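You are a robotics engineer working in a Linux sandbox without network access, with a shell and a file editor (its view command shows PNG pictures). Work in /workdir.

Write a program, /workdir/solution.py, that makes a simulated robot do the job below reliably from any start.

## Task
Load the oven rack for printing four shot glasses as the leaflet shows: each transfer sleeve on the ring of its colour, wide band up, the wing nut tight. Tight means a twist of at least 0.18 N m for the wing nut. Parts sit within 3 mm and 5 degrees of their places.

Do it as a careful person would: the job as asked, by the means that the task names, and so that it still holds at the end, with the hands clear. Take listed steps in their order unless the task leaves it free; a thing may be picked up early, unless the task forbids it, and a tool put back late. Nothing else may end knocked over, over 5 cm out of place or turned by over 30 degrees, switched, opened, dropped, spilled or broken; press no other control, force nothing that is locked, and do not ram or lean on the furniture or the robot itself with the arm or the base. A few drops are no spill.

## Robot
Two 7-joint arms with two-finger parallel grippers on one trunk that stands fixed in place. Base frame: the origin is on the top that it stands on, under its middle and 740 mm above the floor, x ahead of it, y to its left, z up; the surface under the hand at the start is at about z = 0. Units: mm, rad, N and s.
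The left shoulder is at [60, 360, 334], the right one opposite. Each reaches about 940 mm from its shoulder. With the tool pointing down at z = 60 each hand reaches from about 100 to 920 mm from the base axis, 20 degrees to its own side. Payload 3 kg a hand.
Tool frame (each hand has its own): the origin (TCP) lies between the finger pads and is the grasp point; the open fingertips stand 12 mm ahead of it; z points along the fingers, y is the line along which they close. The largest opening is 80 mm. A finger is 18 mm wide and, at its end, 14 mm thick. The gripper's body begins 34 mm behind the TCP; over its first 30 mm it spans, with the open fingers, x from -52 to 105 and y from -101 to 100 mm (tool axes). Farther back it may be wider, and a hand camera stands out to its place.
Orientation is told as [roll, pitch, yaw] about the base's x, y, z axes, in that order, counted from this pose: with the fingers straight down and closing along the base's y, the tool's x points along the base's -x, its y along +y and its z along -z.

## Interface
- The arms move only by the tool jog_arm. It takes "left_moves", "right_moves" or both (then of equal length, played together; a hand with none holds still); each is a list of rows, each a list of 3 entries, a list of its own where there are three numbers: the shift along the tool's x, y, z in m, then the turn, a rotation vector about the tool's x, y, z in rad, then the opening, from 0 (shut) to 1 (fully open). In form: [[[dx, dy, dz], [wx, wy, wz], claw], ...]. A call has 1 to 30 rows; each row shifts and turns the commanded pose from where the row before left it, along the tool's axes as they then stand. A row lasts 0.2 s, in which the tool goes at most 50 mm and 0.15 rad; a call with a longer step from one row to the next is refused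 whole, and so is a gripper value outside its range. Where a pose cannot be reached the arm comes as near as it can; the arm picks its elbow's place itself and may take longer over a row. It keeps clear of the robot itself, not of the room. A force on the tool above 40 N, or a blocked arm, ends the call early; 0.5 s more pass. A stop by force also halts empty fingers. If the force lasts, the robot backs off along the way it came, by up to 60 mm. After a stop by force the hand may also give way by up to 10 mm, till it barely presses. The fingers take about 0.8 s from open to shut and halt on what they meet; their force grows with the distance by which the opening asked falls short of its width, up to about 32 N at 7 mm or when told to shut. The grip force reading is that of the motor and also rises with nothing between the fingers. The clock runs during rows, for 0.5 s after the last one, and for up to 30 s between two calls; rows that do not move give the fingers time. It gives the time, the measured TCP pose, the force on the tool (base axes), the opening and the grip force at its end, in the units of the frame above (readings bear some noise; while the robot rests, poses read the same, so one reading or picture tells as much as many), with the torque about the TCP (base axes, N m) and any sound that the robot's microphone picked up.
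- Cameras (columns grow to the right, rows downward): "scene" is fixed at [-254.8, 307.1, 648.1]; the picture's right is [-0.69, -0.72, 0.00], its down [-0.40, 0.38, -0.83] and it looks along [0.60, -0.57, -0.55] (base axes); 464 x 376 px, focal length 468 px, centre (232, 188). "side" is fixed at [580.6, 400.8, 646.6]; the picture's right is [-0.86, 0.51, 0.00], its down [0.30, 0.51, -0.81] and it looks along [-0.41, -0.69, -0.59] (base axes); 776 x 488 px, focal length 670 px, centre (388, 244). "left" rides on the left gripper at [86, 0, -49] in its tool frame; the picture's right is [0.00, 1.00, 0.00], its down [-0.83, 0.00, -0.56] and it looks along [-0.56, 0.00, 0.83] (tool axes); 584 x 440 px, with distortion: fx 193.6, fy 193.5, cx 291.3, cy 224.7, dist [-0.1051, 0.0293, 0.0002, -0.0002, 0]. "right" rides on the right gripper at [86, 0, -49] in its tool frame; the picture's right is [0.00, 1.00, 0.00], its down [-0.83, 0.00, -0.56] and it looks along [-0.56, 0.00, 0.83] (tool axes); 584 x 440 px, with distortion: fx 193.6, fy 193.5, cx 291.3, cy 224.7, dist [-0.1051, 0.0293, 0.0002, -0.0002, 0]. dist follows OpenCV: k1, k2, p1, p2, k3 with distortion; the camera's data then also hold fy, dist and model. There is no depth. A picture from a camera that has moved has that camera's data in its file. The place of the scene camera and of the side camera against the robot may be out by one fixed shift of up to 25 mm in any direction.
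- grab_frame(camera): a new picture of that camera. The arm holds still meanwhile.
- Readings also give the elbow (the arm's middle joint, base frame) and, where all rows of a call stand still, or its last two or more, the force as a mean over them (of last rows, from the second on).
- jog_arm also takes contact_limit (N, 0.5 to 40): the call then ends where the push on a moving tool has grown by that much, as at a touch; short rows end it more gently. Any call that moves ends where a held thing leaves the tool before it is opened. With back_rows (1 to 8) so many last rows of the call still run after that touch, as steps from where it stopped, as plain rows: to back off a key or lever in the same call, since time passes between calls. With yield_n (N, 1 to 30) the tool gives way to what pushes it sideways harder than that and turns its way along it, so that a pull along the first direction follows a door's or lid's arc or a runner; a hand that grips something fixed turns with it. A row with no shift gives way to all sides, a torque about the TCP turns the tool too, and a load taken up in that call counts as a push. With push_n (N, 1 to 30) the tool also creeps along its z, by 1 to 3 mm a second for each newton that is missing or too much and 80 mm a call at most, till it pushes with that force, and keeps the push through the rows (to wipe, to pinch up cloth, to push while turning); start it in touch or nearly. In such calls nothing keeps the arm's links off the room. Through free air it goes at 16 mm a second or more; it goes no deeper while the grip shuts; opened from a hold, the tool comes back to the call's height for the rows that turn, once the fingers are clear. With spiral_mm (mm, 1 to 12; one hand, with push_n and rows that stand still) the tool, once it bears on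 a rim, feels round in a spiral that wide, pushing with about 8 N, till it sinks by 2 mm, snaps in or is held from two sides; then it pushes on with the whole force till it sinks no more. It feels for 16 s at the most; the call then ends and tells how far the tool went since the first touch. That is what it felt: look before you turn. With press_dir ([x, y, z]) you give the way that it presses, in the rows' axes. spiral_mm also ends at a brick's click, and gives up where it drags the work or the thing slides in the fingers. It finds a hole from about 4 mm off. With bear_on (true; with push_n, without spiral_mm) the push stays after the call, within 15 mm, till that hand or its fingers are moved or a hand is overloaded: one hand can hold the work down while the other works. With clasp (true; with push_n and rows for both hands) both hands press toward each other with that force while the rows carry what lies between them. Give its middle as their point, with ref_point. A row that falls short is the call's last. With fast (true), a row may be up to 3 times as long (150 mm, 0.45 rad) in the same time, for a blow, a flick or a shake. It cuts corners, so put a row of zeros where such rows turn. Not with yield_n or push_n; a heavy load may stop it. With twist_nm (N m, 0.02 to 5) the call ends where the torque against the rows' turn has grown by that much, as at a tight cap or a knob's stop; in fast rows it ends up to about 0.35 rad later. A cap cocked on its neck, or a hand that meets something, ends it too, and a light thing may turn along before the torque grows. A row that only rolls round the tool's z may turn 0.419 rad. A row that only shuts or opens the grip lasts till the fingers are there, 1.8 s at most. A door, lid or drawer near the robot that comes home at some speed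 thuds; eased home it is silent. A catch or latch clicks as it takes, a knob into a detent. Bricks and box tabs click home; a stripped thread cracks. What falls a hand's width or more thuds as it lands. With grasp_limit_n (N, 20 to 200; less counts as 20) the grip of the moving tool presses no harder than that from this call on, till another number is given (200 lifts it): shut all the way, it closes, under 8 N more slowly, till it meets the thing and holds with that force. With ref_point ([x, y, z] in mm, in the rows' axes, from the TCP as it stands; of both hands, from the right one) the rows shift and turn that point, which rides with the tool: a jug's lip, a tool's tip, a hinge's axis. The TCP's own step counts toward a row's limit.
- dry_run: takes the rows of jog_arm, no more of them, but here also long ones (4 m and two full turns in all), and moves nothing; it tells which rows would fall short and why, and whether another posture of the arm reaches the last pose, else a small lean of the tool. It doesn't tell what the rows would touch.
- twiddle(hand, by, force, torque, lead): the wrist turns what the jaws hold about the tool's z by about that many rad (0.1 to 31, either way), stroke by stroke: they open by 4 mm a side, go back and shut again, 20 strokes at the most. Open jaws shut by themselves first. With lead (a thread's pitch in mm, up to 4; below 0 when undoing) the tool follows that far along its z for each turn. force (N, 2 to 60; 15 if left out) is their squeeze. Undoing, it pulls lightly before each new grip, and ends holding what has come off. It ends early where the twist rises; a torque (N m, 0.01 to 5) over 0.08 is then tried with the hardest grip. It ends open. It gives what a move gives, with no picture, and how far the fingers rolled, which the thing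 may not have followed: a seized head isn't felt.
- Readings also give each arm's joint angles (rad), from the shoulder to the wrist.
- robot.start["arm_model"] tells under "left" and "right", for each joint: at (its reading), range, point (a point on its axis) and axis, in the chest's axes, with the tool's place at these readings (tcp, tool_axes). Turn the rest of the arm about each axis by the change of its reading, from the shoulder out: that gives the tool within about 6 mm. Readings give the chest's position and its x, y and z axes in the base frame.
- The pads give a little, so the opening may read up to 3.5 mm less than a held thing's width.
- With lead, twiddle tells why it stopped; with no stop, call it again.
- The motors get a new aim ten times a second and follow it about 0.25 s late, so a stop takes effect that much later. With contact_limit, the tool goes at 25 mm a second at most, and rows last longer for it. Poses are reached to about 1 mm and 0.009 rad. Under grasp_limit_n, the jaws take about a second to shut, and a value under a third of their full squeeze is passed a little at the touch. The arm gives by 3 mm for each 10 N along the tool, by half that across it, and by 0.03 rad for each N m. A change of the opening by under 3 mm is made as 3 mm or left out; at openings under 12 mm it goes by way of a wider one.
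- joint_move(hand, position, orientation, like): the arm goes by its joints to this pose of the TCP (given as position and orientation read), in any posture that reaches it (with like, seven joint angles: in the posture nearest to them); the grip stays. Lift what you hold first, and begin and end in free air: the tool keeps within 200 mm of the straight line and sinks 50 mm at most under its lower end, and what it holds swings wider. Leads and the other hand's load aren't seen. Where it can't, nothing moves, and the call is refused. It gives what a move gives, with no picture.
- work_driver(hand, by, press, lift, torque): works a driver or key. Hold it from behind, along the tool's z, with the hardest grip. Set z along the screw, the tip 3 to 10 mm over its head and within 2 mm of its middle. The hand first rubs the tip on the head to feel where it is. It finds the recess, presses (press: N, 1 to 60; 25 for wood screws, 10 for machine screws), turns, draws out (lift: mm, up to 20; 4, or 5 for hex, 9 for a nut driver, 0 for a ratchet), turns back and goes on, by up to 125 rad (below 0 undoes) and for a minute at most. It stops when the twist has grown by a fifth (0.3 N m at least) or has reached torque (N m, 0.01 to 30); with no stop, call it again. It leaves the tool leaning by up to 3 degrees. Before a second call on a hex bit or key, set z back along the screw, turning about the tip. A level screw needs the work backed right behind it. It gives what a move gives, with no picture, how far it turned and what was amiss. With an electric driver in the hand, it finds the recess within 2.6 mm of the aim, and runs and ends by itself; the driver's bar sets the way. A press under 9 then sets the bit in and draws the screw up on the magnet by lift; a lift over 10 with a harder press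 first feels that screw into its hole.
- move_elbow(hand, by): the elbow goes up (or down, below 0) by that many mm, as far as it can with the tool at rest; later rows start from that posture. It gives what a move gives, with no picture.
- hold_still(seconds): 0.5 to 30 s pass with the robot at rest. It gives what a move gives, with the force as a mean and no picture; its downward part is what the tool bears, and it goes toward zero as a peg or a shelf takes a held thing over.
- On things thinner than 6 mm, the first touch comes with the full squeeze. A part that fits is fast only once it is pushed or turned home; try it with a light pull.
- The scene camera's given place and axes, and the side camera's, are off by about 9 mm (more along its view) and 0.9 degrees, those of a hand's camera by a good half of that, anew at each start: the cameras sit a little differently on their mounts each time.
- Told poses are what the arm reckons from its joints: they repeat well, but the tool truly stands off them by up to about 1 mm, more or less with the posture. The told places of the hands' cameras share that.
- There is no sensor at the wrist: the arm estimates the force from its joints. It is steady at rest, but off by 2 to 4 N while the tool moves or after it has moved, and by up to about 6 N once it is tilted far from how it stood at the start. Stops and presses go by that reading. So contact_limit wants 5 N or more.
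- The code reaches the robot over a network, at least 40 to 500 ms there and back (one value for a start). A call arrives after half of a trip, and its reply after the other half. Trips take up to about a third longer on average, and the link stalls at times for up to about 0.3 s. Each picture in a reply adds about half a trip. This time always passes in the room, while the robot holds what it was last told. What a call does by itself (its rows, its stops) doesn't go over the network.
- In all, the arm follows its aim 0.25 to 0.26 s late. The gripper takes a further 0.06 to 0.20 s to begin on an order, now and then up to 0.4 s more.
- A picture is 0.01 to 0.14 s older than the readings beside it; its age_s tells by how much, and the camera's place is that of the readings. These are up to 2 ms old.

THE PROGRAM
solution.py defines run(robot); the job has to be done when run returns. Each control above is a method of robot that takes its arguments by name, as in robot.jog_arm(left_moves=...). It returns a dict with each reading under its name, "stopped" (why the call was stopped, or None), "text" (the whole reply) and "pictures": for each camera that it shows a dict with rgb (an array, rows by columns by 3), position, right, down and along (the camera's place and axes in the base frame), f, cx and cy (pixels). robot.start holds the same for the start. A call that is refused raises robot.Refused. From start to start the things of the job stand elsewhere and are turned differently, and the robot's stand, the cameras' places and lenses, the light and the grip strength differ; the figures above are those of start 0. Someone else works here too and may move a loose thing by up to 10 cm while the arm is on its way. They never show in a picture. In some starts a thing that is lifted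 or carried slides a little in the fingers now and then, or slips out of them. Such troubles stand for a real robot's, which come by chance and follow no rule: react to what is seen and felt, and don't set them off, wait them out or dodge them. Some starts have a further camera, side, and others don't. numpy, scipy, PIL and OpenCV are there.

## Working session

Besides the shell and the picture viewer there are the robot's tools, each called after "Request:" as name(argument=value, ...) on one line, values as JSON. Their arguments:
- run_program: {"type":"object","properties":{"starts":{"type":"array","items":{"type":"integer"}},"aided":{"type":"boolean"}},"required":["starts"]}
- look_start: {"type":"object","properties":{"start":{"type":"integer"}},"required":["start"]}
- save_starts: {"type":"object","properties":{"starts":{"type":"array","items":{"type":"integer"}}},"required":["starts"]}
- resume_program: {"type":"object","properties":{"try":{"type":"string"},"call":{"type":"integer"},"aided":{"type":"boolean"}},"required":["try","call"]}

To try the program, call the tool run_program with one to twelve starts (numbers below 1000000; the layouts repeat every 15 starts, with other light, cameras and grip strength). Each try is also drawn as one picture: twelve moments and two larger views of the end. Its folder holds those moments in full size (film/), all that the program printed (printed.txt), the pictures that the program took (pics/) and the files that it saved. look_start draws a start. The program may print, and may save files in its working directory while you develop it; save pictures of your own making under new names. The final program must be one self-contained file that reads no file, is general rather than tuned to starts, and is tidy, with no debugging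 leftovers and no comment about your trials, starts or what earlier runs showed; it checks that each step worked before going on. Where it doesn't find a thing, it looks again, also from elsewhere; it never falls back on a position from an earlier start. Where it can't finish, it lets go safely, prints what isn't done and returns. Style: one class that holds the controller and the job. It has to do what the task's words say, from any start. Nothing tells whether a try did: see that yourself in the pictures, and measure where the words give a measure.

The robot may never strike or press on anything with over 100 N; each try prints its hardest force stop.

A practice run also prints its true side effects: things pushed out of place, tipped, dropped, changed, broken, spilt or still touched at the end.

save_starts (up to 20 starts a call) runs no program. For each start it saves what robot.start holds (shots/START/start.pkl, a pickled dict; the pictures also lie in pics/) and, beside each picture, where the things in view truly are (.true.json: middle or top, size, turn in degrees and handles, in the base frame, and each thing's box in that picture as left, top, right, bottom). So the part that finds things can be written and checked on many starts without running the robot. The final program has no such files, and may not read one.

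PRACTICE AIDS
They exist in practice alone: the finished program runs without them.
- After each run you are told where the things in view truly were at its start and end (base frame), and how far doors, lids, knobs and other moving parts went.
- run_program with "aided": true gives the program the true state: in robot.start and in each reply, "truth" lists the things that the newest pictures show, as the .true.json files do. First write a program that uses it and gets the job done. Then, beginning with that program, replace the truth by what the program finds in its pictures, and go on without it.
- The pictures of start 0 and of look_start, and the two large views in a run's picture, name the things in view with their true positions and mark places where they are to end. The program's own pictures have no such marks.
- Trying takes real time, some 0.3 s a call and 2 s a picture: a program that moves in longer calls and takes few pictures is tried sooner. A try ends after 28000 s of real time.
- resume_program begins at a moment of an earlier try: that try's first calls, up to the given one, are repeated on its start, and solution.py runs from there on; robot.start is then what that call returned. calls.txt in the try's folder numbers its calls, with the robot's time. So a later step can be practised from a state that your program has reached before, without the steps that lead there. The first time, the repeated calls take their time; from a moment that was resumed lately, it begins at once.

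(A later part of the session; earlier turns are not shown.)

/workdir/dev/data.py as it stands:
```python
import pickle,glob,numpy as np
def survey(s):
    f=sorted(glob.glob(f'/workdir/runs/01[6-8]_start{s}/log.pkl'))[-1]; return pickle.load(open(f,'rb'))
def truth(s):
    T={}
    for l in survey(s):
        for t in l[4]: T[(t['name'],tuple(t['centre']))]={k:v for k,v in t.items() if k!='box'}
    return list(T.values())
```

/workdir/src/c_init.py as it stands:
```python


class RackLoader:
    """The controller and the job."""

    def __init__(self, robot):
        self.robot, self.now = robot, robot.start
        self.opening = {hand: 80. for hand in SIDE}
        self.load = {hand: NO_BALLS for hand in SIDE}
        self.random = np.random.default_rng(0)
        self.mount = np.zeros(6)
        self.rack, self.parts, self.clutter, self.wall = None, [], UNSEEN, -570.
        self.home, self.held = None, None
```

```bash
cd /workdir; cat src/c_see.py
```

```text
    # ---- seeing ----

    def look(self):
        """A picture from the right hand's camera, with all that is needed to measure in it."""
        picture = self.robot.grab_frame(camera='right')['pictures']['right']
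        rgb = cv2.GaussianBlur(picture['rgb'].astype(np.float32), (0, 0), .6)
        shade = np.log(rgb + 20)
        tcp, axes = self.pose('right')
        finger = FINGER + [0, self.now['right_width'] / 2, 0, 1.5]
        robot = [placed(np.vstack([finger, finger * [1, -1, 1, 1]]), axes, tcp), MAST]
        robot += arm_balls('right', self.joints('right'))[:3] + arm_balls('left', self.joints('left'))
        told = Rotation.from_matrix(np.stack([picture[key] for key in ('right', 'down', 'along')], 1)).as_matrix()
        view = SimpleNamespace(
            rgb=rgb, told=(picture['position'], told), focal=(picture['f'], picture['fy']), dist=picture['dist'],
            centre=(picture['cx'] - .5, picture['cy'] - .5), robot=np.vstack(robot), tcp=tcp, tool=axes,
            floor=np.median(length(shade[2:] - shade[:-2])), grey=np.median(rgb[::4, ::4]),
            white=np.median(chroma(rgb[::4, ::4]), (0, 1)))
        return remount(view, self.mount)

    def views_from(self, stations, origin=(0, 0, 0)):
        """Pictures from those stations (x, y, z, yaw, pitch in degrees) that the hand can get to."""
        views = []
        for x, y, z, yaw, pitch in stations:
            axes = attitude(np.radians(yaw + np.array([0, -12, 12])), np.radians(pitch))
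            points = (np.add(origin, (x, y, z)) - axes @ EYE)[:, None]
            ease, q = self.postures('right', points, axes, self.opening['right'], self.posts())
            if ease.max() > .3 and self.travel('right', q[(ease - [0, .2, .2]).argmax()]):
                views.append(self.look())
        return views

    def blockers(self, *left_out):
        """The balls of all known parts that may hide something."""
        return np.vstack([NO_BALLS] + [placed(part_balls(part.name), part.axes, part.foot) for part in self.parts
                                       if not any(part is other for other in left_out)])

    def refit(self, item, views, reaches=(4, 2.5, 1.5), rise=.001):
        """A copy of a standing thing, moved to where the pictures show it, with the quality of the fit."""
        def stage(view):
            return lambda p: (view, item.foot + p[:3], turn(2, p[3] / 50) @ item.axes)

        blockers, found = self.blockers(item), copy(item)
        views = sorted((view for view in views if in_sight(view, item.foot[None] + 10 * UP)[0]),
                       key=lambda view: length(view.eye - item.foot))[:8] or views[:1]
        spread = (8, 8, rise, 8 if item.name in ('rack', 'cross', 'nut') else .001)
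        fitted, found.quality = match([(item.name, blockers, stage(view)) for view in views], spread, reaches)
        put(found, *stage(None)(fitted)[1:])
        return found

    def spot_rack(self, views):
        """Where the four coloured rings most likely lie."""
        layers = [from_above(view, PLATE) for view in views]
        tint = blend([(chroma(rgb) - view.white, weight) for view, (rgb, weight) in zip(views, layers)])
        rings = {}
        for colour in PEGS:
            like = likeness(tint, colour).astype(np.float32)
            rings[colour] = cv2.filter2D(like, -1, disc(24, 36)) - cv2.filter2D(like, -1, disc(39, 47))
        best = (-1, None)
        for yaw in np.radians(np.arange(0, 360, 2)):
            scores = np.array([np.roll(rings[colour], -np.rint(turn(2, yaw)[:2, :2] @ peg / CELL).astype(int), (0, 1))
                               for colour, peg in PEGS.items()])
            score = scores.mean(0) + scores.min(0)
            if score.max() > best[0]:
                best = score.max(), thing('rack', next(peaks(score, 1, 0))[0], fold(yaw))
        return best[1]

    def calibrate(self, rack, views):
        """Fits the rack and the camera's seat on the hand together; False if the rings are not borne out."""
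        def stage(view):
            return lambda p: (remount(view, mount + p[3:]), rack.foot + (*p[:2], 0), turn(2, rack.yaw + p[2] / 100))

        mount, rack = self.mount, copy(rack)
        blockers = self.blockers() if self.rack is None else NO_BALLS
        fitted, quality = match([('rack', blockers, stage(view)) for view in views],
                                [30] * 3 + [10] * 3 + [2] * 3, (8, 6, 4, 3, 2, 1.5, 1.5))
        if quality > .45:
            put(rack, *stage(views[0])(fitted)[1:])
            self.mount = mount + fitted[3:]
            self.move_rack(rack)
            views[:] = [remount(view, self.mount) for view in views]
        return quality > .45

    def move_rack(self, rack):
        """Takes over a new place of the rack, for all that sits on it too."""
        for part in self.parts:
            if part.seat:
                change = rack.axes @ self.rack.axes.T
                put(part, rack.foot + change @ (part.foot - self.rack.foot), change @ part.axes)
        self.rack = rack

    def spot_parts(self, views, name, count):
        """Up to so many parts of a sort that stand on the table: by rim and colour, then by their whole outline."""
        layers = [from_above(view, {'cross': 2., 'nut': 12.}.get(name, SORTS[name].height)) for view in views]
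        field = blend([(edge_field(rgb, .6 * view.floor), weight) for view, (rgb, weight) in zip(views, layers)])
        inside = cv2.filter2D(blend([(np.dstack([chroma(rgb) - view.white, rgb.mean(2) / view.grey]), weight)
                                     for view, (rgb, weight) in zip(views, layers)]).astype(np.float32),
                              -1, disc(0, .8 * SORTS[name].radius))
        tint, grey = inside[..., :2], inside[..., 2]
        colours = np.array([likeness(tint, colour) for colour in PEGS])
        suits = {'glass': (grey > .6) & (length(tint) < .25), 'sleeve': colours.max(0) > .3,
                 'nut': likeness(tint, 'brass') > .3}.get(name, (grey < .75) & (length(tint) < .3))
        yaws, scores = np.arange(0, 2 * np.pi / SORTS[name].fold, .08) if name in ('cross', 'nut') else [0.], []
        for yaw in yaws:
            points, tangents = (at @ turn(2, yaw).T for at in outline(name, UP * 1e3 + 1e-3, 5e-4))
            kernel, angle = np.zeros((101, 101, 2), np.float32), 2 * np.arctan2(tangents[:, 1], tangents[:, 0])
            np.add.at(kernel, tuple(np.rint(points[:, :2] / CELL + 50).astype(int).T), -heading(angle)[:, :2] / len(angle))
            scores.append(sum(cv2.filter2D(field[..., k], -1, kernel[..., k]) for k in (0, 1)))
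        score, turned = np.max(scores, 0) * (suits & (self.off_rack(table_points(0)) > 5)), np.argmax(scores, 0)
        found = [self.refit(thing(name, foot, yaws[turned[cell]], name == 'sleeve' and list(PEGS)[colours[:, cell[0], cell[1]].argmax()]), views)
                 for foot, cell in peaks(score, count + 3, 25) if score[cell] > .2]
        kept = []
        for part in sorted(found, key=lambda part: -part.quality):
            if part.quality > .44 and all(length(part.foot - other.foot) > 25 and (not part.colour or part.colour != other.colour)
                                          for other in kept):
                kept.append(part)
        return kept[:count]

    def off_rack(self, points):
        return (abs((points - self.rack.foot) @ self.rack.axes)[..., :2] - PLATE_HALF).max(-1)

    def find_wall(self, views):
        """The first long line on the table beyond the rack and the parts, else a line just beyond them."""
        outermost = min(item.foot[1] for item in self.parts + [self.rack])
        field = blend([(edge_field(rgb, .6 * view.floor), weight)
                       for view in views for rgb, weight in [from_above(view, 0)]])
        places = table_points(0)
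        lines = cv2.blur(-field[abs(places[:, 0, 0] - 300) < 220, :, 0].mean(0)[None], (3, 1))[0]
        lines[places[0, :, 1] > outermost - 25] = 0
        return places[0, lines.argmax(), 1] + 3 if lines.max() > .4 else outermost - 45

    def map_clutter(self, views):
        """Upright posts that cover all else that stands on the table."""
        clouds = [stereo(view, sorted(views, key=lambda other: length(other.eye - view.eye)
                                      + 200 * length(other.axes[:, 2] - view.axes[:, 2]))[1:5]) for view in views]
        sure = [cloud[cKDTree(np.vstack(clouds[:k] + clouds[k + 1:])).query(cloud, 4)[0][:, -1] < 7]
                for k, cloud in enumerate(clouds)]
        points = np.vstack(sure)
        points = points[(points[:, 2] > 12) & (self.off_rack(points) > 14) & (points[:, 1] > self.wall + 25)
                        & (length(points[:, :2] - SHOULDER[:2]) > 130) & (length(points[:, :2] + SHOULDER[:2] * (-1, 1)) > 130)]
        known = self.blockers()
        points = points[(length(points[:, None, :2] - known[:, :2]) - known[:, 3]).min(1, initial=99) > 13]
        points, posts = points[np.argsort(-points[:, 2])], []
        while len(points):
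            x, y, z = points[0]
            radius = 6 + z / 16
            posts.append((x, y, radius, z + 3))
            points = points[length(points[:, :2] - (x, y)) > 1.4 * radius]
        return np.reshape(posts, (-1, 4))

    def survey(self):
        """Finds the rack, the loose parts and all that is in the way, from as many sides as it takes."""
        self.parts = [part for part in self.parts if part.seat]
        self.clutter, views = np.vstack([self.clutter, UNSEEN]), self.views_from(HIGH_STATIONS)
        if not self.calibrate(self.spot_rack(views), views):
            views += self.views_from(SPARE_STATIONS)
            if not self.calibrate(self.spot_rack(views), views):
                raise Unfinished('the rack is not to be seen')
        high = len(views)
        views += self.views_from(RACK_STATIONS, self.rack.foot)
        self.calibrate(self.rack, views)
        for spare in (SPARE_STATIONS, ()):
            self.parts = [part for part in self.parts if part.seat]
            for name in ('sleeve', 'wrap', 'cross', 'nut', 'glass'):
                self.parts += self.spot_parts(views, name, self.missing(name)) if self.missing(name) else []
            if not any(map(self.missing, SORTS)):
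                break
            views += self.views_from(spare)
        for part in self.parts:
            if not part.seat:
                found = self.refit(part, views, (2, 1.5))
                put(part, found.foot, found.axes)
        self.wall = self.find_wall(views)
        self.clutter = self.map_clutter(views[:high])

    def missing(self, name):
        return len(self.seats(name)) - sum(part.name == name for part in self.parts)
```

```bash
cd /workdir; cat src/e_job.py src/f_tail.py dev/hook.py dev/build.py
```

```text
    # ---- handling one part ----

    def carry_to(self, foot, yaw, **options):
        """Moves the hand straight so that its part stands upright at a place; False if it does not get there."""
        axes = turn(2, yaw) @ self.held.axes.T
        tcp = foot - axes @ self.held.foot
        return self.line('right', tcp, axes, **options) and length(self.pose('right')[0] - tcp) < 4

    def held_pose(self):
        tcp, axes = self.pose('right')
        return tcp + axes @ self.held.foot, axes @ self.held.axes

    def hangs(self):
        """Whether the fingers still have their part."""
        sort = SORTS[self.held.name]
        return abs(self.now['right_width'] - sort.width) < 3.5

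    def measure_held(self, view):
        """Finds how the part sits in the fingers; gives the quality of the fit."""
        held = self.held
        up = held.axes[:, 2]
        frame = np.stack([np.cross((0, 1, 0), up), (0, 1, 0), up], 1)

        def in_hand(p):
            spin = Rotation.from_rotvec(frame @ p[3:] / 50).as_matrix()
            return PADS + spin @ (held.foot - PADS) + frame @ p[:3], spin @ held.axes

        def stage(p):
            foot, axes = in_hand(p)
            return view, view.tcp + view.tool @ foot, view.tool @ axes

        spread = (2, 1, 1, .5, 1.5, 2 if held.name in ('cross', 'nut') else .001)
        fitted, quality = match([(held.name, NO_BALLS, stage)], spread, (6, 4, 2.5, 1.5, 1.5))
        if quality > .3:
            held.foot, held.axes = in_hand(fitted)
            self.load['right'] = placed(part_balls(held.name), held.axes, held.foot)
        return quality, fitted

    def sight(self, part):
        """Looks whether a loose part is still about where it was, and takes over its place."""
        found = self.refit(part, [self.look()], (6, 4, 2.5, 1.5))
        if found.quality > .35:
            put(part, found.foot, found.axes)
        return found.quality > .35

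    def fetch(self, part, hold):
        """Takes a part from the table; True once it hangs in the fingers at the hover."""
        sort, way, axes = SORTS[part.name], hold.pick, attitude(hold.pick.yaw, hold.pitch)
        if not self.travel('right', way.q):
            return False
        self.grip('right', sort.opening)
        self.held = thing(part.name, PADS - (sort.hold * UP + hold.side * sort.aside * axes[:, 1]) @ axes)
        self.held.axes, start = axes.T @ part.axes, part.yaw
        there = self.sight(part) and self.carry_to(part.foot + 25 * UP, part.yaw) and self.sight(part)
        there = there and self.carry_to(part.foot + 22 * UP, part.yaw) and self.carry_to(part.foot, part.yaw, contact_limit=7)
        if there:
            self.grip('right', sort.squeeze)
            there = self.hangs()
        if not there:
            self.grip('right', sort.opening)
        self.carry_to(np.array([*self.held_pose()[0][:2], 25]), part.yaw, step=8.)
        self.carry_to(way.hover, start)
        if there and self.hangs():
            self.parts = [other for other in self.parts if other is not part]
            self.measure_held(self.look())
            return True
        self.held = None
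        return False

    def aim(self, seat):
        """Measures the rack and the held part in one picture; gives the place for the part's foot."""
        view = self.look()
        self.measure_held(view)
        view.robot = np.vstack([view.robot, placed(self.load['right'], view.tool, view.tcp)])
        rack = self.refit(self.rack, [view], (6, 4, 2.5, 1.5), rise=1)
        if rack.quality < .4:
            return None
        self.move_rack(rack)
        return self.goal(self.held.name, seat).foot

    def insert(self, goal, yaw):
        """Lowers the held part onto its peg or rod; True once it is down."""
        sort = SORTS[self.held.name]
        for attempt in range(4):
            for _ in range(4):
                foot = self.aim(goal.seat)
                if foot is None or not self.hangs():
                    return False
                above = foot + (sort.entry + 7 - sort.seat) * UP
                now, axes = self.held_pose()
                if length((now - above) * (1, 1, .1)) < .5 and length(axes[:2, 2]) < .02:
                    break
                self.carry_to(above, yaw)
            down = foot + (sort.release - sort.seat) * UP
            self.carry_to(down - 1.5 * UP, yaw, contact_limit=6)
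            if self.held_pose()[0][2] < down[2] + 2.5:
                return True
            self.carry_to(above, yaw, step=8.)
        return False

    def release(self, part, goal, yaw, hover):
        """Opens the fingers, draws the hand back and looks whether the part stands at its goal."""
        sort = SORTS[part.name]
        foot, axes = self.held_pose()
        self.grip('right', sort.opening)
        self.carry_to(np.array([*foot[:2], max(foot[2] + 25, min(sort.entry + 8, hover[2]))]), yaw)
        self.carry_to(hover, yaw)
        self.held, self.load['right'], part.seat = None, NO_BALLS, goal.seat
        put(part, np.array([*foot[:2], goal.foot[2]]), turn(2, yaw))
        self.parts.append(part)
        found = self.refit(part, [self.look()], rise=3)
        return found.quality > .3

    def transfer(self, part, goal, hold):
        """Takes a part to a place on the rack or on the table; True if it is seen there."""
        yaw = hold.place.yaw + part.yaw - hold.pick.yaw
        if part.name == 'cross':
            yaw = goal.yaw + np.round((yaw - goal.yaw) / (np.pi / 2)) * np.pi / 2
        if not self.fetch(part, hold):
            return False
        if not (self.travel('right', hold.place.q) and self.hangs()):
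            raise Unfinished('lost')
        if goal.seat:
            if not self.insert(goal, yaw):
                raise Unfinished('not inserted')
        else:
            self.measure_held(self.look())
            self.carry_to(goal.foot + 25 * UP, yaw)
            self.carry_to(goal.foot - UP, yaw, contact_limit=6)
        return self.release(part, goal, yaw, hold.place.hover)

    def relay(self, part, goal, least):
        """Stands a part on a free spot from where it can be taken in a better hold."""
        spots = table_points(0, 10).reshape(-1, 3)
        spots = spots[(abs(length((spots - SHOULDER)[:, :2]) - 330) < 90) & (self.off_rack(spots) > 45) & (spots[:, 0] > 150)]
        room = self.room_gap(np.hstack([spots + 40 * UP, np.zeros((len(spots), 1))])[:, None], self.posts(part))
        for spot in spots[np.argsort(-room)][:12:2]:
            stop = thing(part.name, spot, np.arctan2(*(spot - SHOULDER)[1::-1]))
            first = self.plan_transfer(part, stop)
            if first and first.ease > least:
                second = self.plan_transfer(stop, goal, part)
                if second and second.ease > least:
                    return self.transfer(part, stop, first) or self.survey() or True
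        return False

    def shift_rack(self, to):
        """Lifts the rack a little by its rod and stands it at a place close by."""
        if to is None:
            return
        yaws, best = np.arange(24) * np.pi / 12, (.15,)
        posts = self.posts()
        posts = posts[length(posts[:, :2] - self.rack.foot[:2]) > 8]
        for pitch in np.radians([34, 26, 42, 50]):
            axes = attitude(yaws, pitch)
            pads = np.array([(*self.rack.foot[:2], 150), (*self.rack.foot[:2], ROD_HOLD), (*to, ROD_HOLD), (*to, 150)])
            ease, q = self.postures('right', pads - apply(axes, PADS)[:, None], axes, 30, posts)
            best = max(best, (ease.max(), axes[ease.argmax()], q[ease.argmax()]), key=lambda option: option[0])
        if len(best) == 1 or not self.travel('right', best[2]):
            return
        self.grip('right', 30)
        rack = self.refit(self.rack, [self.look()])
        if rack.quality < .4:
            return self.survey()
        self.move_rack(rack)
        self.held = thing('rack', PADS - ROD_HOLD * UP @ best[1])
        self.held.axes, there = best[1].T @ rack.axes, np.array([*to, 0.])
        if self.carry_to(rack.foot + 30 * UP, rack.yaw) and self.carry_to(rack.foot, rack.yaw, contact_limit=7):
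            self.grip('right', 0, grasp_limit_n=20)
            if self.grip('right', 0, grasp_limit_n=200) > 4:
                self.carry_to(rack.foot + 7 * UP, rack.yaw, step=3.)
                self.carry_to(there + 7 * UP, rack.yaw, step=4.)
                self.carry_to(there - UP, rack.yaw, step=2.)
            self.grip('right', 30)
        foot = self.held_pose()[0] * (1, 1, 0)
        self.carry_to(foot + 45 * UP, rack.yaw)
        self.held = None
        self.move_rack(thing('rack', foot, rack.yaw))
        rack = self.refit(self.rack, [self.look()], (8, 6, 4, 2.5, 1.5))
        self.move_rack(rack) if rack.quality > .4 else self.survey()

    # ---- the wing nut ----

    def twist(self, hand, count):
        """The torque against tightening, as the mean of several readings at rest."""
        readings = []
        for _ in range(count):
            self.now = self.robot.hold_still(seconds=.5)
            readings.append(self.now[hand + '_wrist_torque'][2])
        return np.mean(readings)

    def plan_turning(self, hand, nut):
        """The posture above the nut from which a hand, pointing down, can roll by half a turn; or None."""
        axes = attitude(nut.yaw + np.array([0, np.pi]), 0)
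        points = np.tile(nut.foot + np.outer([70, 16, 8], UP), (2, 1, 1))
        posts = self.posts(nut)
        ease, q = self.postures(hand, points, axes, 56, posts[length(posts[:, :2] - nut.foot[:2]) > 8], sweep=np.pi + .2)
        return SimpleNamespace(ease=ease.max(), q=q[ease.argmax()], axes=axes[ease.argmax()])

    def tighten(self):
        """Runs the wing nut down by half turns until it holds the twist."""
        nut = next(part for part in self.parts if part.name == 'nut')
        self.travel('right', AWAY)
        hand = 'left'
        way = self.plan_turning(hand, nut)
        if way.ease <= 0 or not self.travel(hand, way.q):
            raise Unfinished('no way to the nut')
        self.grip(hand, 56)
        tcp = nut.foot + 16 * UP
        self.line(hand, tcp + 30 * UP, way.axes)
        self.line(hand, tcp, way.axes, contact_limit=7)
        for stroke in range(20):
            slack = self.twist(hand, 2)
            self.grip(hand, 0)
            turned = 0
            if self.jog(hand, [(UP * .625 / 24, UP * np.pi / 24)] * 24, twist_nm=.3):
                self.twist(hand, 2)
            else:
                slack = None
                for step in range(12):
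                    if self.twist(hand, 6) > .45:
                        break
                    self.jog(hand, [(np.zeros(3), UP * .06)] * 2)
            self.grip(hand, 56)
            if slack is None:
                self.twist(hand, 6)
                break
            self.jog(hand, [(np.zeros(3), -UP * np.pi / 8)] * 8)
        self.line(hand, self.pose(hand)[0] + 70 * UP)
        self.travel(hand, PARKED)
        self.views_from(RACK_STATIONS, self.rack.foot + 40 * UP)

    # ---- the job ----

    def seats(self, name):
        """The places of a sort on the rack, the nearest to the arm first."""
        if name in ('cross', 'nut'):
            return ['rod']
        return sorted(PEGS, key=lambda colour: length((self.on_rack(*PEGS[colour], 0) - SHOULDER)[:2]))

    def goal(self, name, seat):
        return thing(name, self.on_rack(*PEGS.get(seat, (0, 0)), SORTS[name].seat),
                     self.rack.yaw + np.pi / 4 * (name == 'cross'), seat=seat)

    def load_next(self, name, seats):
        """Loads whichever part of a sort is handiest for one of the open seats."""
        loose = sorted((part for part in self.parts if part.name == name and not part.seat),
                       key=lambda part: -length((part.foot - SHOULDER)[:2]))
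        pairs = [(part, self.goal(name, seat)) for seat in seats for part in loose if part.colour in (False, seat)]
        if not pairs:
            raise Unfinished(f'a {name} is not to be seen')
        options = []
        for part, goal in pairs if name == 'sleeve' else pairs[:len(loose)]:
            hold = self.plan_transfer(part, goal)
            options.append((hold.ease if hold else -1, part, goal, hold))
            if options[-1][0] > .5:
                break
        ease, part, goal, hold = max(options, key=lambda option: option[0])
        if ease < .25 and self.relay(part, goal, max(ease + .15, 0)):
            return
        if not hold:
            raise Unfinished(f'the hand has no way to take a {name} to the rack')
        if not self.transfer(part, goal, hold):
            self.survey()

    def run(self):
        for hand in SIDE:
            tcp = self.pose(hand)[0]
            self.line(hand, np.array([*tcp[:2], max(tcp[2], 380)]))
        self.travel('left', PARKED)
        self.survey()
        self.home = self.rack.foot[:2]
        for name in SORTS:
            if name in ('glass', 'sleeve'):
                self.shift_rack(self.plan_rack_shift())
            for _ in range(8):
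                taken = [part.seat for part in self.parts if part.name == name]
                seats = [seat for seat in self.seats(name) if seat not in taken]
                if not seats:
                    break
                self.load_next(name, seats)
        self.tighten()
        self.travel('right', PARKED)


def run(robot):
    RackLoader(robot).run()


# ---------- development hook ----------
import pickle, time, builtins, traceback, copy as _copy
np.set_printoptions(precision=2, suppress=True, linewidth=240)
_T = open('trace.txt', 'w')
def say(*a): builtins.print(*a, file=_T, flush=True)
def _brief(o):
    if isinstance(o, SimpleNamespace):
        if hasattr(o, 'rgb'): return 'view'
        if hasattr(o, 'name'): return '<%s%s %s y%.0f%s%s%s>' % (o.name, ':' + o.colour if getattr(o, 'colour', 0) else '', o.foot, np.degrees(o.yaw), ' tilt%.1f' % np.degrees(np.arccos(min(o.axes[2, 2], 1))) if o.axes[2, 2] < .99999 else '', ' q%.2f' % o.quality if hasattr(o, 'quality') else '', ' @' + o.seat if o.seat else '')
        return '{' + ' '.join('%s=%s' % (k, _brief(v)) for k, v in vars(o).items() if k not in ('q',)) + '}'
    if isinstance(o, (list, tuple)): return '[' + ' '.join(map(_brief, o)) + ']' if len(o) < 6 else '[%d]' % len(o)
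    if isinstance(o, np.ndarray): return str(o) if o.size < 10 and o.ndim < 2 else 'arr%s' % (o.shape,)
    if isinstance(o, (float, np.floating)): return '%.2f' % o
    return str(o)
class Rec:
    def __init__(s, r): s.r = r; s.Refused = r.Refused; s.start = r.start; s.n = 0; s.log = []; s.last = 'right'; s.seen = {}; s.truth = []; s.sounds = []
    def __getattr__(s, name):
        def f(**k):
            try: o = getattr(s.r, name)(**k)
            except s.r.Refused as e:
                say('      REFUSED', name, k.get('position'), str(e)[:160]); raise
            s.n += 1
            if name == 'grab_frame':
                c = s.ctl; s.truth = o.get('truth') or []
                s.log.append(dict(n=s.n, picture=o['pictures'][k['camera']], now={a: b for a, b in c.now.items() if a != 'pictures'}, truth=s.truth, stack=list(STACK),
                                  state=_copy.deepcopy({a: b for a, b in vars(c).items() if a not in ('robot', 'now')})))
                say('      #%d pic [%d]' % (s.n, len(s.log) - 1))
                for t in s.truth:
                    old = s.seen.setdefault(t['name'], [])
                    if not any(length(np.subtract(t['centre'], p[0])) < 1.8 and abs(t['tilt'] - p[1]) < 2 for p in old):
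                        if len(s.log) > 8: say('        TRUTH', t['name'], t['centre'], 'yaw', t['yaw'], 'tilt', t['tilt'], t['foot_top_z'])
                        old.append((t['centre'], t['tilt']))
            else:
                h = k.get('hand') or ('left' if 'left_moves' in k else 'right' if 'right_moves' in k else s.last); s.last = h
                ex = {a: b for a, b in k.items() if a not in ('left_moves', 'right_moves', 'hand', 'position', 'orientation', 'like')}
                more = {a: b for a, b in o.items() if not a.startswith(('left', 'right', 'chest', 'stop')) and a not in ('t', 'stopped', 'text', 'pictures', 'truth')}
                say('      #%d %s %s t%.0f' % (s.n, name[:5], h[0], o['t']), o[h + '_position'], np.degrees(o[h + '_orientation']).round().astype(int).tolist(), 'F', o[h + '_force'], 'Tz', o[h + '_wrist_torque'][2], 'w', o[h + '_width'], o[h + '_finger_force'],
                    *(['q', np.round(o[h + '_joint angles'], 1).tolist()] if 'like' in k else []), ex or '', ('STOP ' + str(o['stopped'])[:150]) if o['stopped'] else '', more or '')
            return o
        return f
STACK = []
def _wrap(name, fn):
    def g(self, *a, **k):
        if name in LOUD: say('%s> %s %s' % (' ' * len(STACK), name, ' '.join(map(_brief, a))))
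        STACK.append(name); t = time.time()
        try: r = fn(self, *a, **k)
        finally: STACK.pop()
        if not (name == 'refit' and ('survey' in STACK or 'unchanged' in STACK)): say('%s< %s %s = %s%s' % (' ' * len(STACK), name, '' if name in LOUD else ' '.join(map(_brief, a)), _brief(r), ' (%.0fs)' % (time.time() - t) if time.time() - t > 3 else ''))
        return r
    return g
MUTE = set('pose joints jog line grip on_rack posts room_gap arm_ease postures strokes travel_ease route swing travel look blockers off_rack missing seats move_rack goal run tool_for stroke_points carry_to hangs held_pose'.split())
LOUD = set('survey transfer fetch insert release tighten shift_rack relay set_down inspect'.split())
for _n, _f in list(vars(RackLoader).items()):
    if callable(_f) and not _n.startswith('_') and _n not in MUTE: setattr(RackLoader, _n, _wrap(_n, _f))
def run(robot):
    rec = Rec(robot); x = rec.ctl = RackLoader(rec); t = time.time()
    try: x.run()
    except Exception: say(traceback.format_exc()); raise
    finally:
        say('END real %.0f s, robot %.0f s, %d calls, %d pics' % (time.time() - t, x.now['t'], rec.n, len(rec.log)))
        pickle.dump(rec.log, open('log.pkl', 'wb')); pickle.dump({a: b for a, b in vars(x).items() if a not in ('robot', 'now')}, open('state.pkl', 'wb'))
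import sys
R=lambda f:open('/workdir/src/'+f).read()
def source(): return ''.join(map(R,['a_head.py','b_math.py','b_see.py','c_init.py','d_move.py','c_see.py','e_job.py','f_tail.py']))
if __name__=='__main__':
    s=source()
    if 'final' not in sys.argv: s+=open('/workdir/dev/hook.py').read()
    compile(s,'solution.py','exec'); open('/workdir/solution.py','w').write(s); print(len(s.split('\n')),'lines')
```

```bash
cd /workdir; python dev/build.py; cat dev/off.py dev/feas.py dev/dbg2.py dev/mont.py; ls shots | head -30; ls shots/0 shots/0/pics
```

```text
1230 lines
import sys,pickle,time; sys.path.insert(0,'/workdir/dev')
import data,kin
R=lambda f:open(f).read()
import build; exec(build.source())
np.set_printoptions(precision=2,suppress=True,linewidth=220)
COL=dict(wave='blue',mountain='green',flower='pink',sunrise='orange')
def parts_of(T):
    out=[]
    for t in T:
        n=t['name'].split()[-1]
        if n in SORTS:
            yaw=np.radians(t['yaw']+45*(n=='cross'))*(n in('cross','nut'))
            out.append(SimpleNamespace(name=n,colour=COL.get(t["name"].split()[0],False),foot=np.array([*t['centre'][:2],0.]),yaw=yaw,axes=turn(2,yaw),seat=None))
    return out
def clutter_of(T,c):
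    fy=35 if c[1]>-330 else -65
    out=[[x,y,15,80] for x in np.linspace(388,488,6) for y in np.linspace(fy-50,fy+50,6)]+[[x,y,15,50] for x in np.linspace(180,335,8) for y in (fy+5,fy+25)]
    for t in T:
        if t['name']=='leaflet':
            A=turn(2,np.radians(t['yaw']+90))[:2,:2]
            out+=[[*(t['centre'][:2]+A@[-85+z*.55,y]),15,z+10] for z in range(10,280,25) for y in range(-205,210,20)]
    return np.array(out,float)
def mk(n):
    x=RackLoader.__new__(RackLoader); T=data.truth(n) if n!=2 else kin.things(2); rk=[t for t in T if 'rack' in t['name']][0]; c=np.array(rk['centre'][:2])
    x.now={'left_joint angles':PARKED,'right_joint angles':np.array([-.5,-.4,.6,2.6,.3,1.4,0])}
    x.rack=SimpleNamespace(foot=np.array([*c,0.]),yaw=np.radians(rk['yaw']+90),axes=turn(2,np.radians(rk['yaw']+90))); x.home=c; x.parts=parts_of(T); x.clutter=clutter_of(T,c)
    x.wall=-583 if c[1]>-330 else -682; x.opening={'left':80,'right':80}; x.load={'left':NO_BALLS,'right':NO_BALLS}; x.random=np.random.default_rng(0)
    return x
from off import *
def show(h): return 'NONE' if h is None else '%.2f(p%.0f %.1f/%.1f)'%(h.ease,np.degrees(h.pitch),h.pick.ease,h.place.ease)
for n in map(int,sys.argv[2:]):
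    x=mk(n); t0=time.time(); to=x.plan_rack_shift() if sys.argv[1]=='1' else None; out=[]
    if to is not None: x.rack.foot[:2]=to
    pegs=x.seats('glass')
    print('START',n,'shift',None if to is None else to-x.home,'near r %.0f'%length(x.on_rack(*PEGS[pegs[0]],0)[:2]-SHOULDER[:2]),'rL %.0f'%length(x.rack.foot[:2]-[60,360]),end=' ')
    for name in SORTS:
        left=x.seats(name)
        while left:
            best=None
            for c in left:
                goal=thing(name,x.on_rack(*PEGS.get(c,(0,0)),SORTS[name].seat),x.rack.yaw+np.pi/4*(name=='cross'),seat=c)
                p=max([p for p in x.parts if p.name==name and not p.seat and p.colour in(False,c)],key=lambda p:length(p.foot[:2]-SHOULDER[:2]))
                h=x.plan_transfer(p,goal); e=h.ease if h else -1
                if best is None or e>best[0]: best=e,c,p,goal,h
                if e>.5 or name!='sleeve': break
            e,c,p,goal,h=best; left.remove(c)
            if e<.45: print(name,c,show(h),end='; ')
            if h: x.now['right_joint angles']=h.place.q
            p.foot,p.yaw,p.seat=goal.foot,goal.yaw,c; p.axes=turn(2,p.yaw)
    print('   %.0f s'%(time.time()-t0),flush=True)
from off import *
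print(tool_pose('right',AWAY))
for n in range(15):
    x=mk(n); x.now['right_joint angles']=AWAY; o=[]
    for yaw in np.arange(0,3.1,.5):
        nut=x.goal('nut','rod'); nut.yaw=yaw; w=x.plan_turning('left',nut); o.append(w.ease)
    x.now['left_joint angles']=AWAY; r=[]
    for yaw in np.arange(0,3.1,.5):
        nut=x.goal('nut','rod'); nut.yaw=yaw; r.append(x.plan_turning('right',nut).ease)
    print(n,np.array(o),w.q.round(1),np.array(r),x.plan_rack_shift())
import sys,numpy as np
from PIL import Image,ImageDraw
def mont(files,out,cols=2,scale=1.,gain=1.,rot=0,crop=None):
    ims=[]
    for f in files:
        im=Image.open(f).convert('RGB') if isinstance(f,str) else Image.fromarray(f)
        if crop: im=im.crop(crop)
        if rot: im=im.rotate(rot)
        if gain!=1: im=Image.fromarray((255*(np.asarray(im)/255.)**(1/gain)).astype('uint8'))
        im=im.resize((int(im.width*scale),int(im.height*scale)),Image.LANCZOS)
        if isinstance(f,str): ImageDraw.Draw(im).text((3,3),f.split('/')[-1],fill=(255,255,0))
        ims.append(im)
    W=max(i.width for i in ims);H=max(i.height for i in ims)
    m=Image.new('RGB',(W*cols,H*((len(ims)+cols-1)//cols)))
    for i,im in enumerate(ims): m.paste(im,((i%cols)*W,(i//cols)*H))
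    m.save(out)
if __name__=='__main__':
    import argparse
    a=argparse.ArgumentParser(); a.add_argument('f',nargs='+'); a.add_argument('-o',default='/workdir/tmp/m.png'); a.add_argument('-c',type=int,default=2); a.add_argument('-s',type=float,default=1); a.add_argument('-g',type=float,default=1); a.add_argument('-r',type=int,default=0); a.add_argument('-x',type=int,nargs=4)
    a=a.parse_args(); mont(a.f,a.o,a.c,a.s,a.g,a.r,a.x)
0
1
10
11
12
13
14
2
3
4
5
6
7
8
9
shots/0:
pics
start.pkl

shots/0/pics:
000_left.json
000_left.png
000_left.true.json
000_right.json
000_right.png
000_right.true.json
000_scene.json
000_scene.png
000_scene.true.json
000_side.json
000_side.png
000_side.true.json
```

View /workdir/start0/pics/000_side.png

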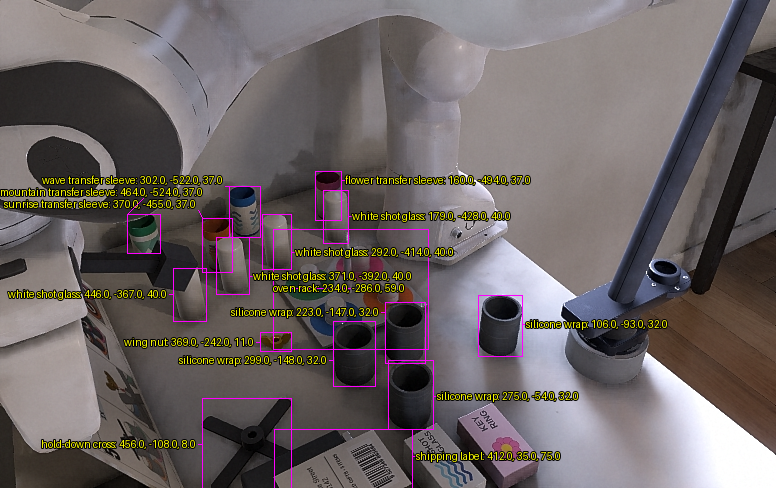

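Request:
run_program(starts=[1], aided=true)

```text
start 1: the program crashed; ended at 532 s after 369 calls; force stops 0; side effects: none; picture: runs/020_start1/film.png
truly, at the start (base frame, mm): oven rack middle [291.0, -398.0, 59.0], turned -94.0 degrees; white shot glass middle [159.0, -516.0, 40.0], turned -101.0 degrees; sunrise transfer sleeve middle [362.0, -618.0, 37.0], turned -89.0 degrees; silicone wrap middle [179.0, -243.0, 32.0], turned -71.0 degrees; white shot glass middle [236.0, -532.0, 40.0], turned -91.0 degrees; silicone wrap middle [209.0, -144.0, 32.0], turned -96.0 degrees; white shot glass middle [436.0, -427.0, 40.0], turned -63.0 degrees; mountain transfer sleeve middle [437.0, -595.0, 37.0], turned -39.0 degrees; silicone wrap middle [299.0, -257.0, 32.0], turned -101.0 degrees; white shot glass middle [454.0, -502.0, 40.0], turned -60.0 degrees; wave transfer sleeve middle [303.0, -536.0, 37.0], turned -28.0 degrees; silicone wrap middle [289.0, -176.0, 32.0], turned -61.0 degrees; hold-down cross middle [426.0, -220.0, 8.0], turned -96.0 degrees; wing nut middle [439.0, -345.0, 11.0], turned 4.0 degrees; leaflet middle [601.0, -415.0, 139.0], turned -92.0 degrees; shipping label middle [412.0, -65.0, 75.0], turned -90.0 degrees
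truly, at the end (base frame, mm): oven rack middle [291.0, -398.0, 59.0], turned -94.0 degrees; white shot glass middle [331.0, -444.0, 48.0], turned -120.0 degrees; sunrise transfer sleeve middle [251.0, -352.0, 45.0], turned -104.0 degrees; silicone wrap middle [331.0, -445.0, 40.0], turned -104.0 degrees; white shot glass middle [337.0, -358.0, 48.0], turned -94.0 degrees; flower transfer sleeve middle [245.0, -438.0, 45.0], turned 150.0 degrees; silicone wrap middle [246.0, -439.0, 40.0], turned -101.0 degrees; white shot glass middle [246.0, -438.0, 48.0], turned 143.0 degrees; mountain transfer sleeve middle [331.0, -444.0, 45.0], turned 166.0 degrees; silicone wrap middle [336.0, -359.0, 40.0], turned -118.0 degrees; white shot glass middle [250.0, -352.0, 48.0], turned 147.0 degrees; wave transfer sleeve middle [336.0, -358.0, 45.0], turned 7.0 degrees; silicone wrap middle [251.0, -351.0, 40.0], turned -92.0 degrees; hold-down cross middle [291.0, -398.0, 96.0], turned -4.0 degrees; wing nut middle [439.0, -345.0, 11.0], turned 4.0 degrees; leaflet middle [601.0, -415.0, 139.0], turned -92.0 degrees
Traceback (most recent call last):
  File "solution.py", line 1225, in run
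    try: x.run()
         ~~~~~^^
  File "solution.py", line 1160, in run
    self.load_next(name, seats)
    ~~~~~~~~~~~~~~^^^^^^^^^^^^^
  File "solution.py", line 1214, in g
    try: r = fn(self, *a, **k)
             ~~^^^^^^^^^^^^^^^
  File "solution.py", line 1141, in load_next
    raise Unfinished(f'the hand has no way to take a {name} to the rack')
<run_path>.Unfinished: the hand has no way to take a nut to the rack
```

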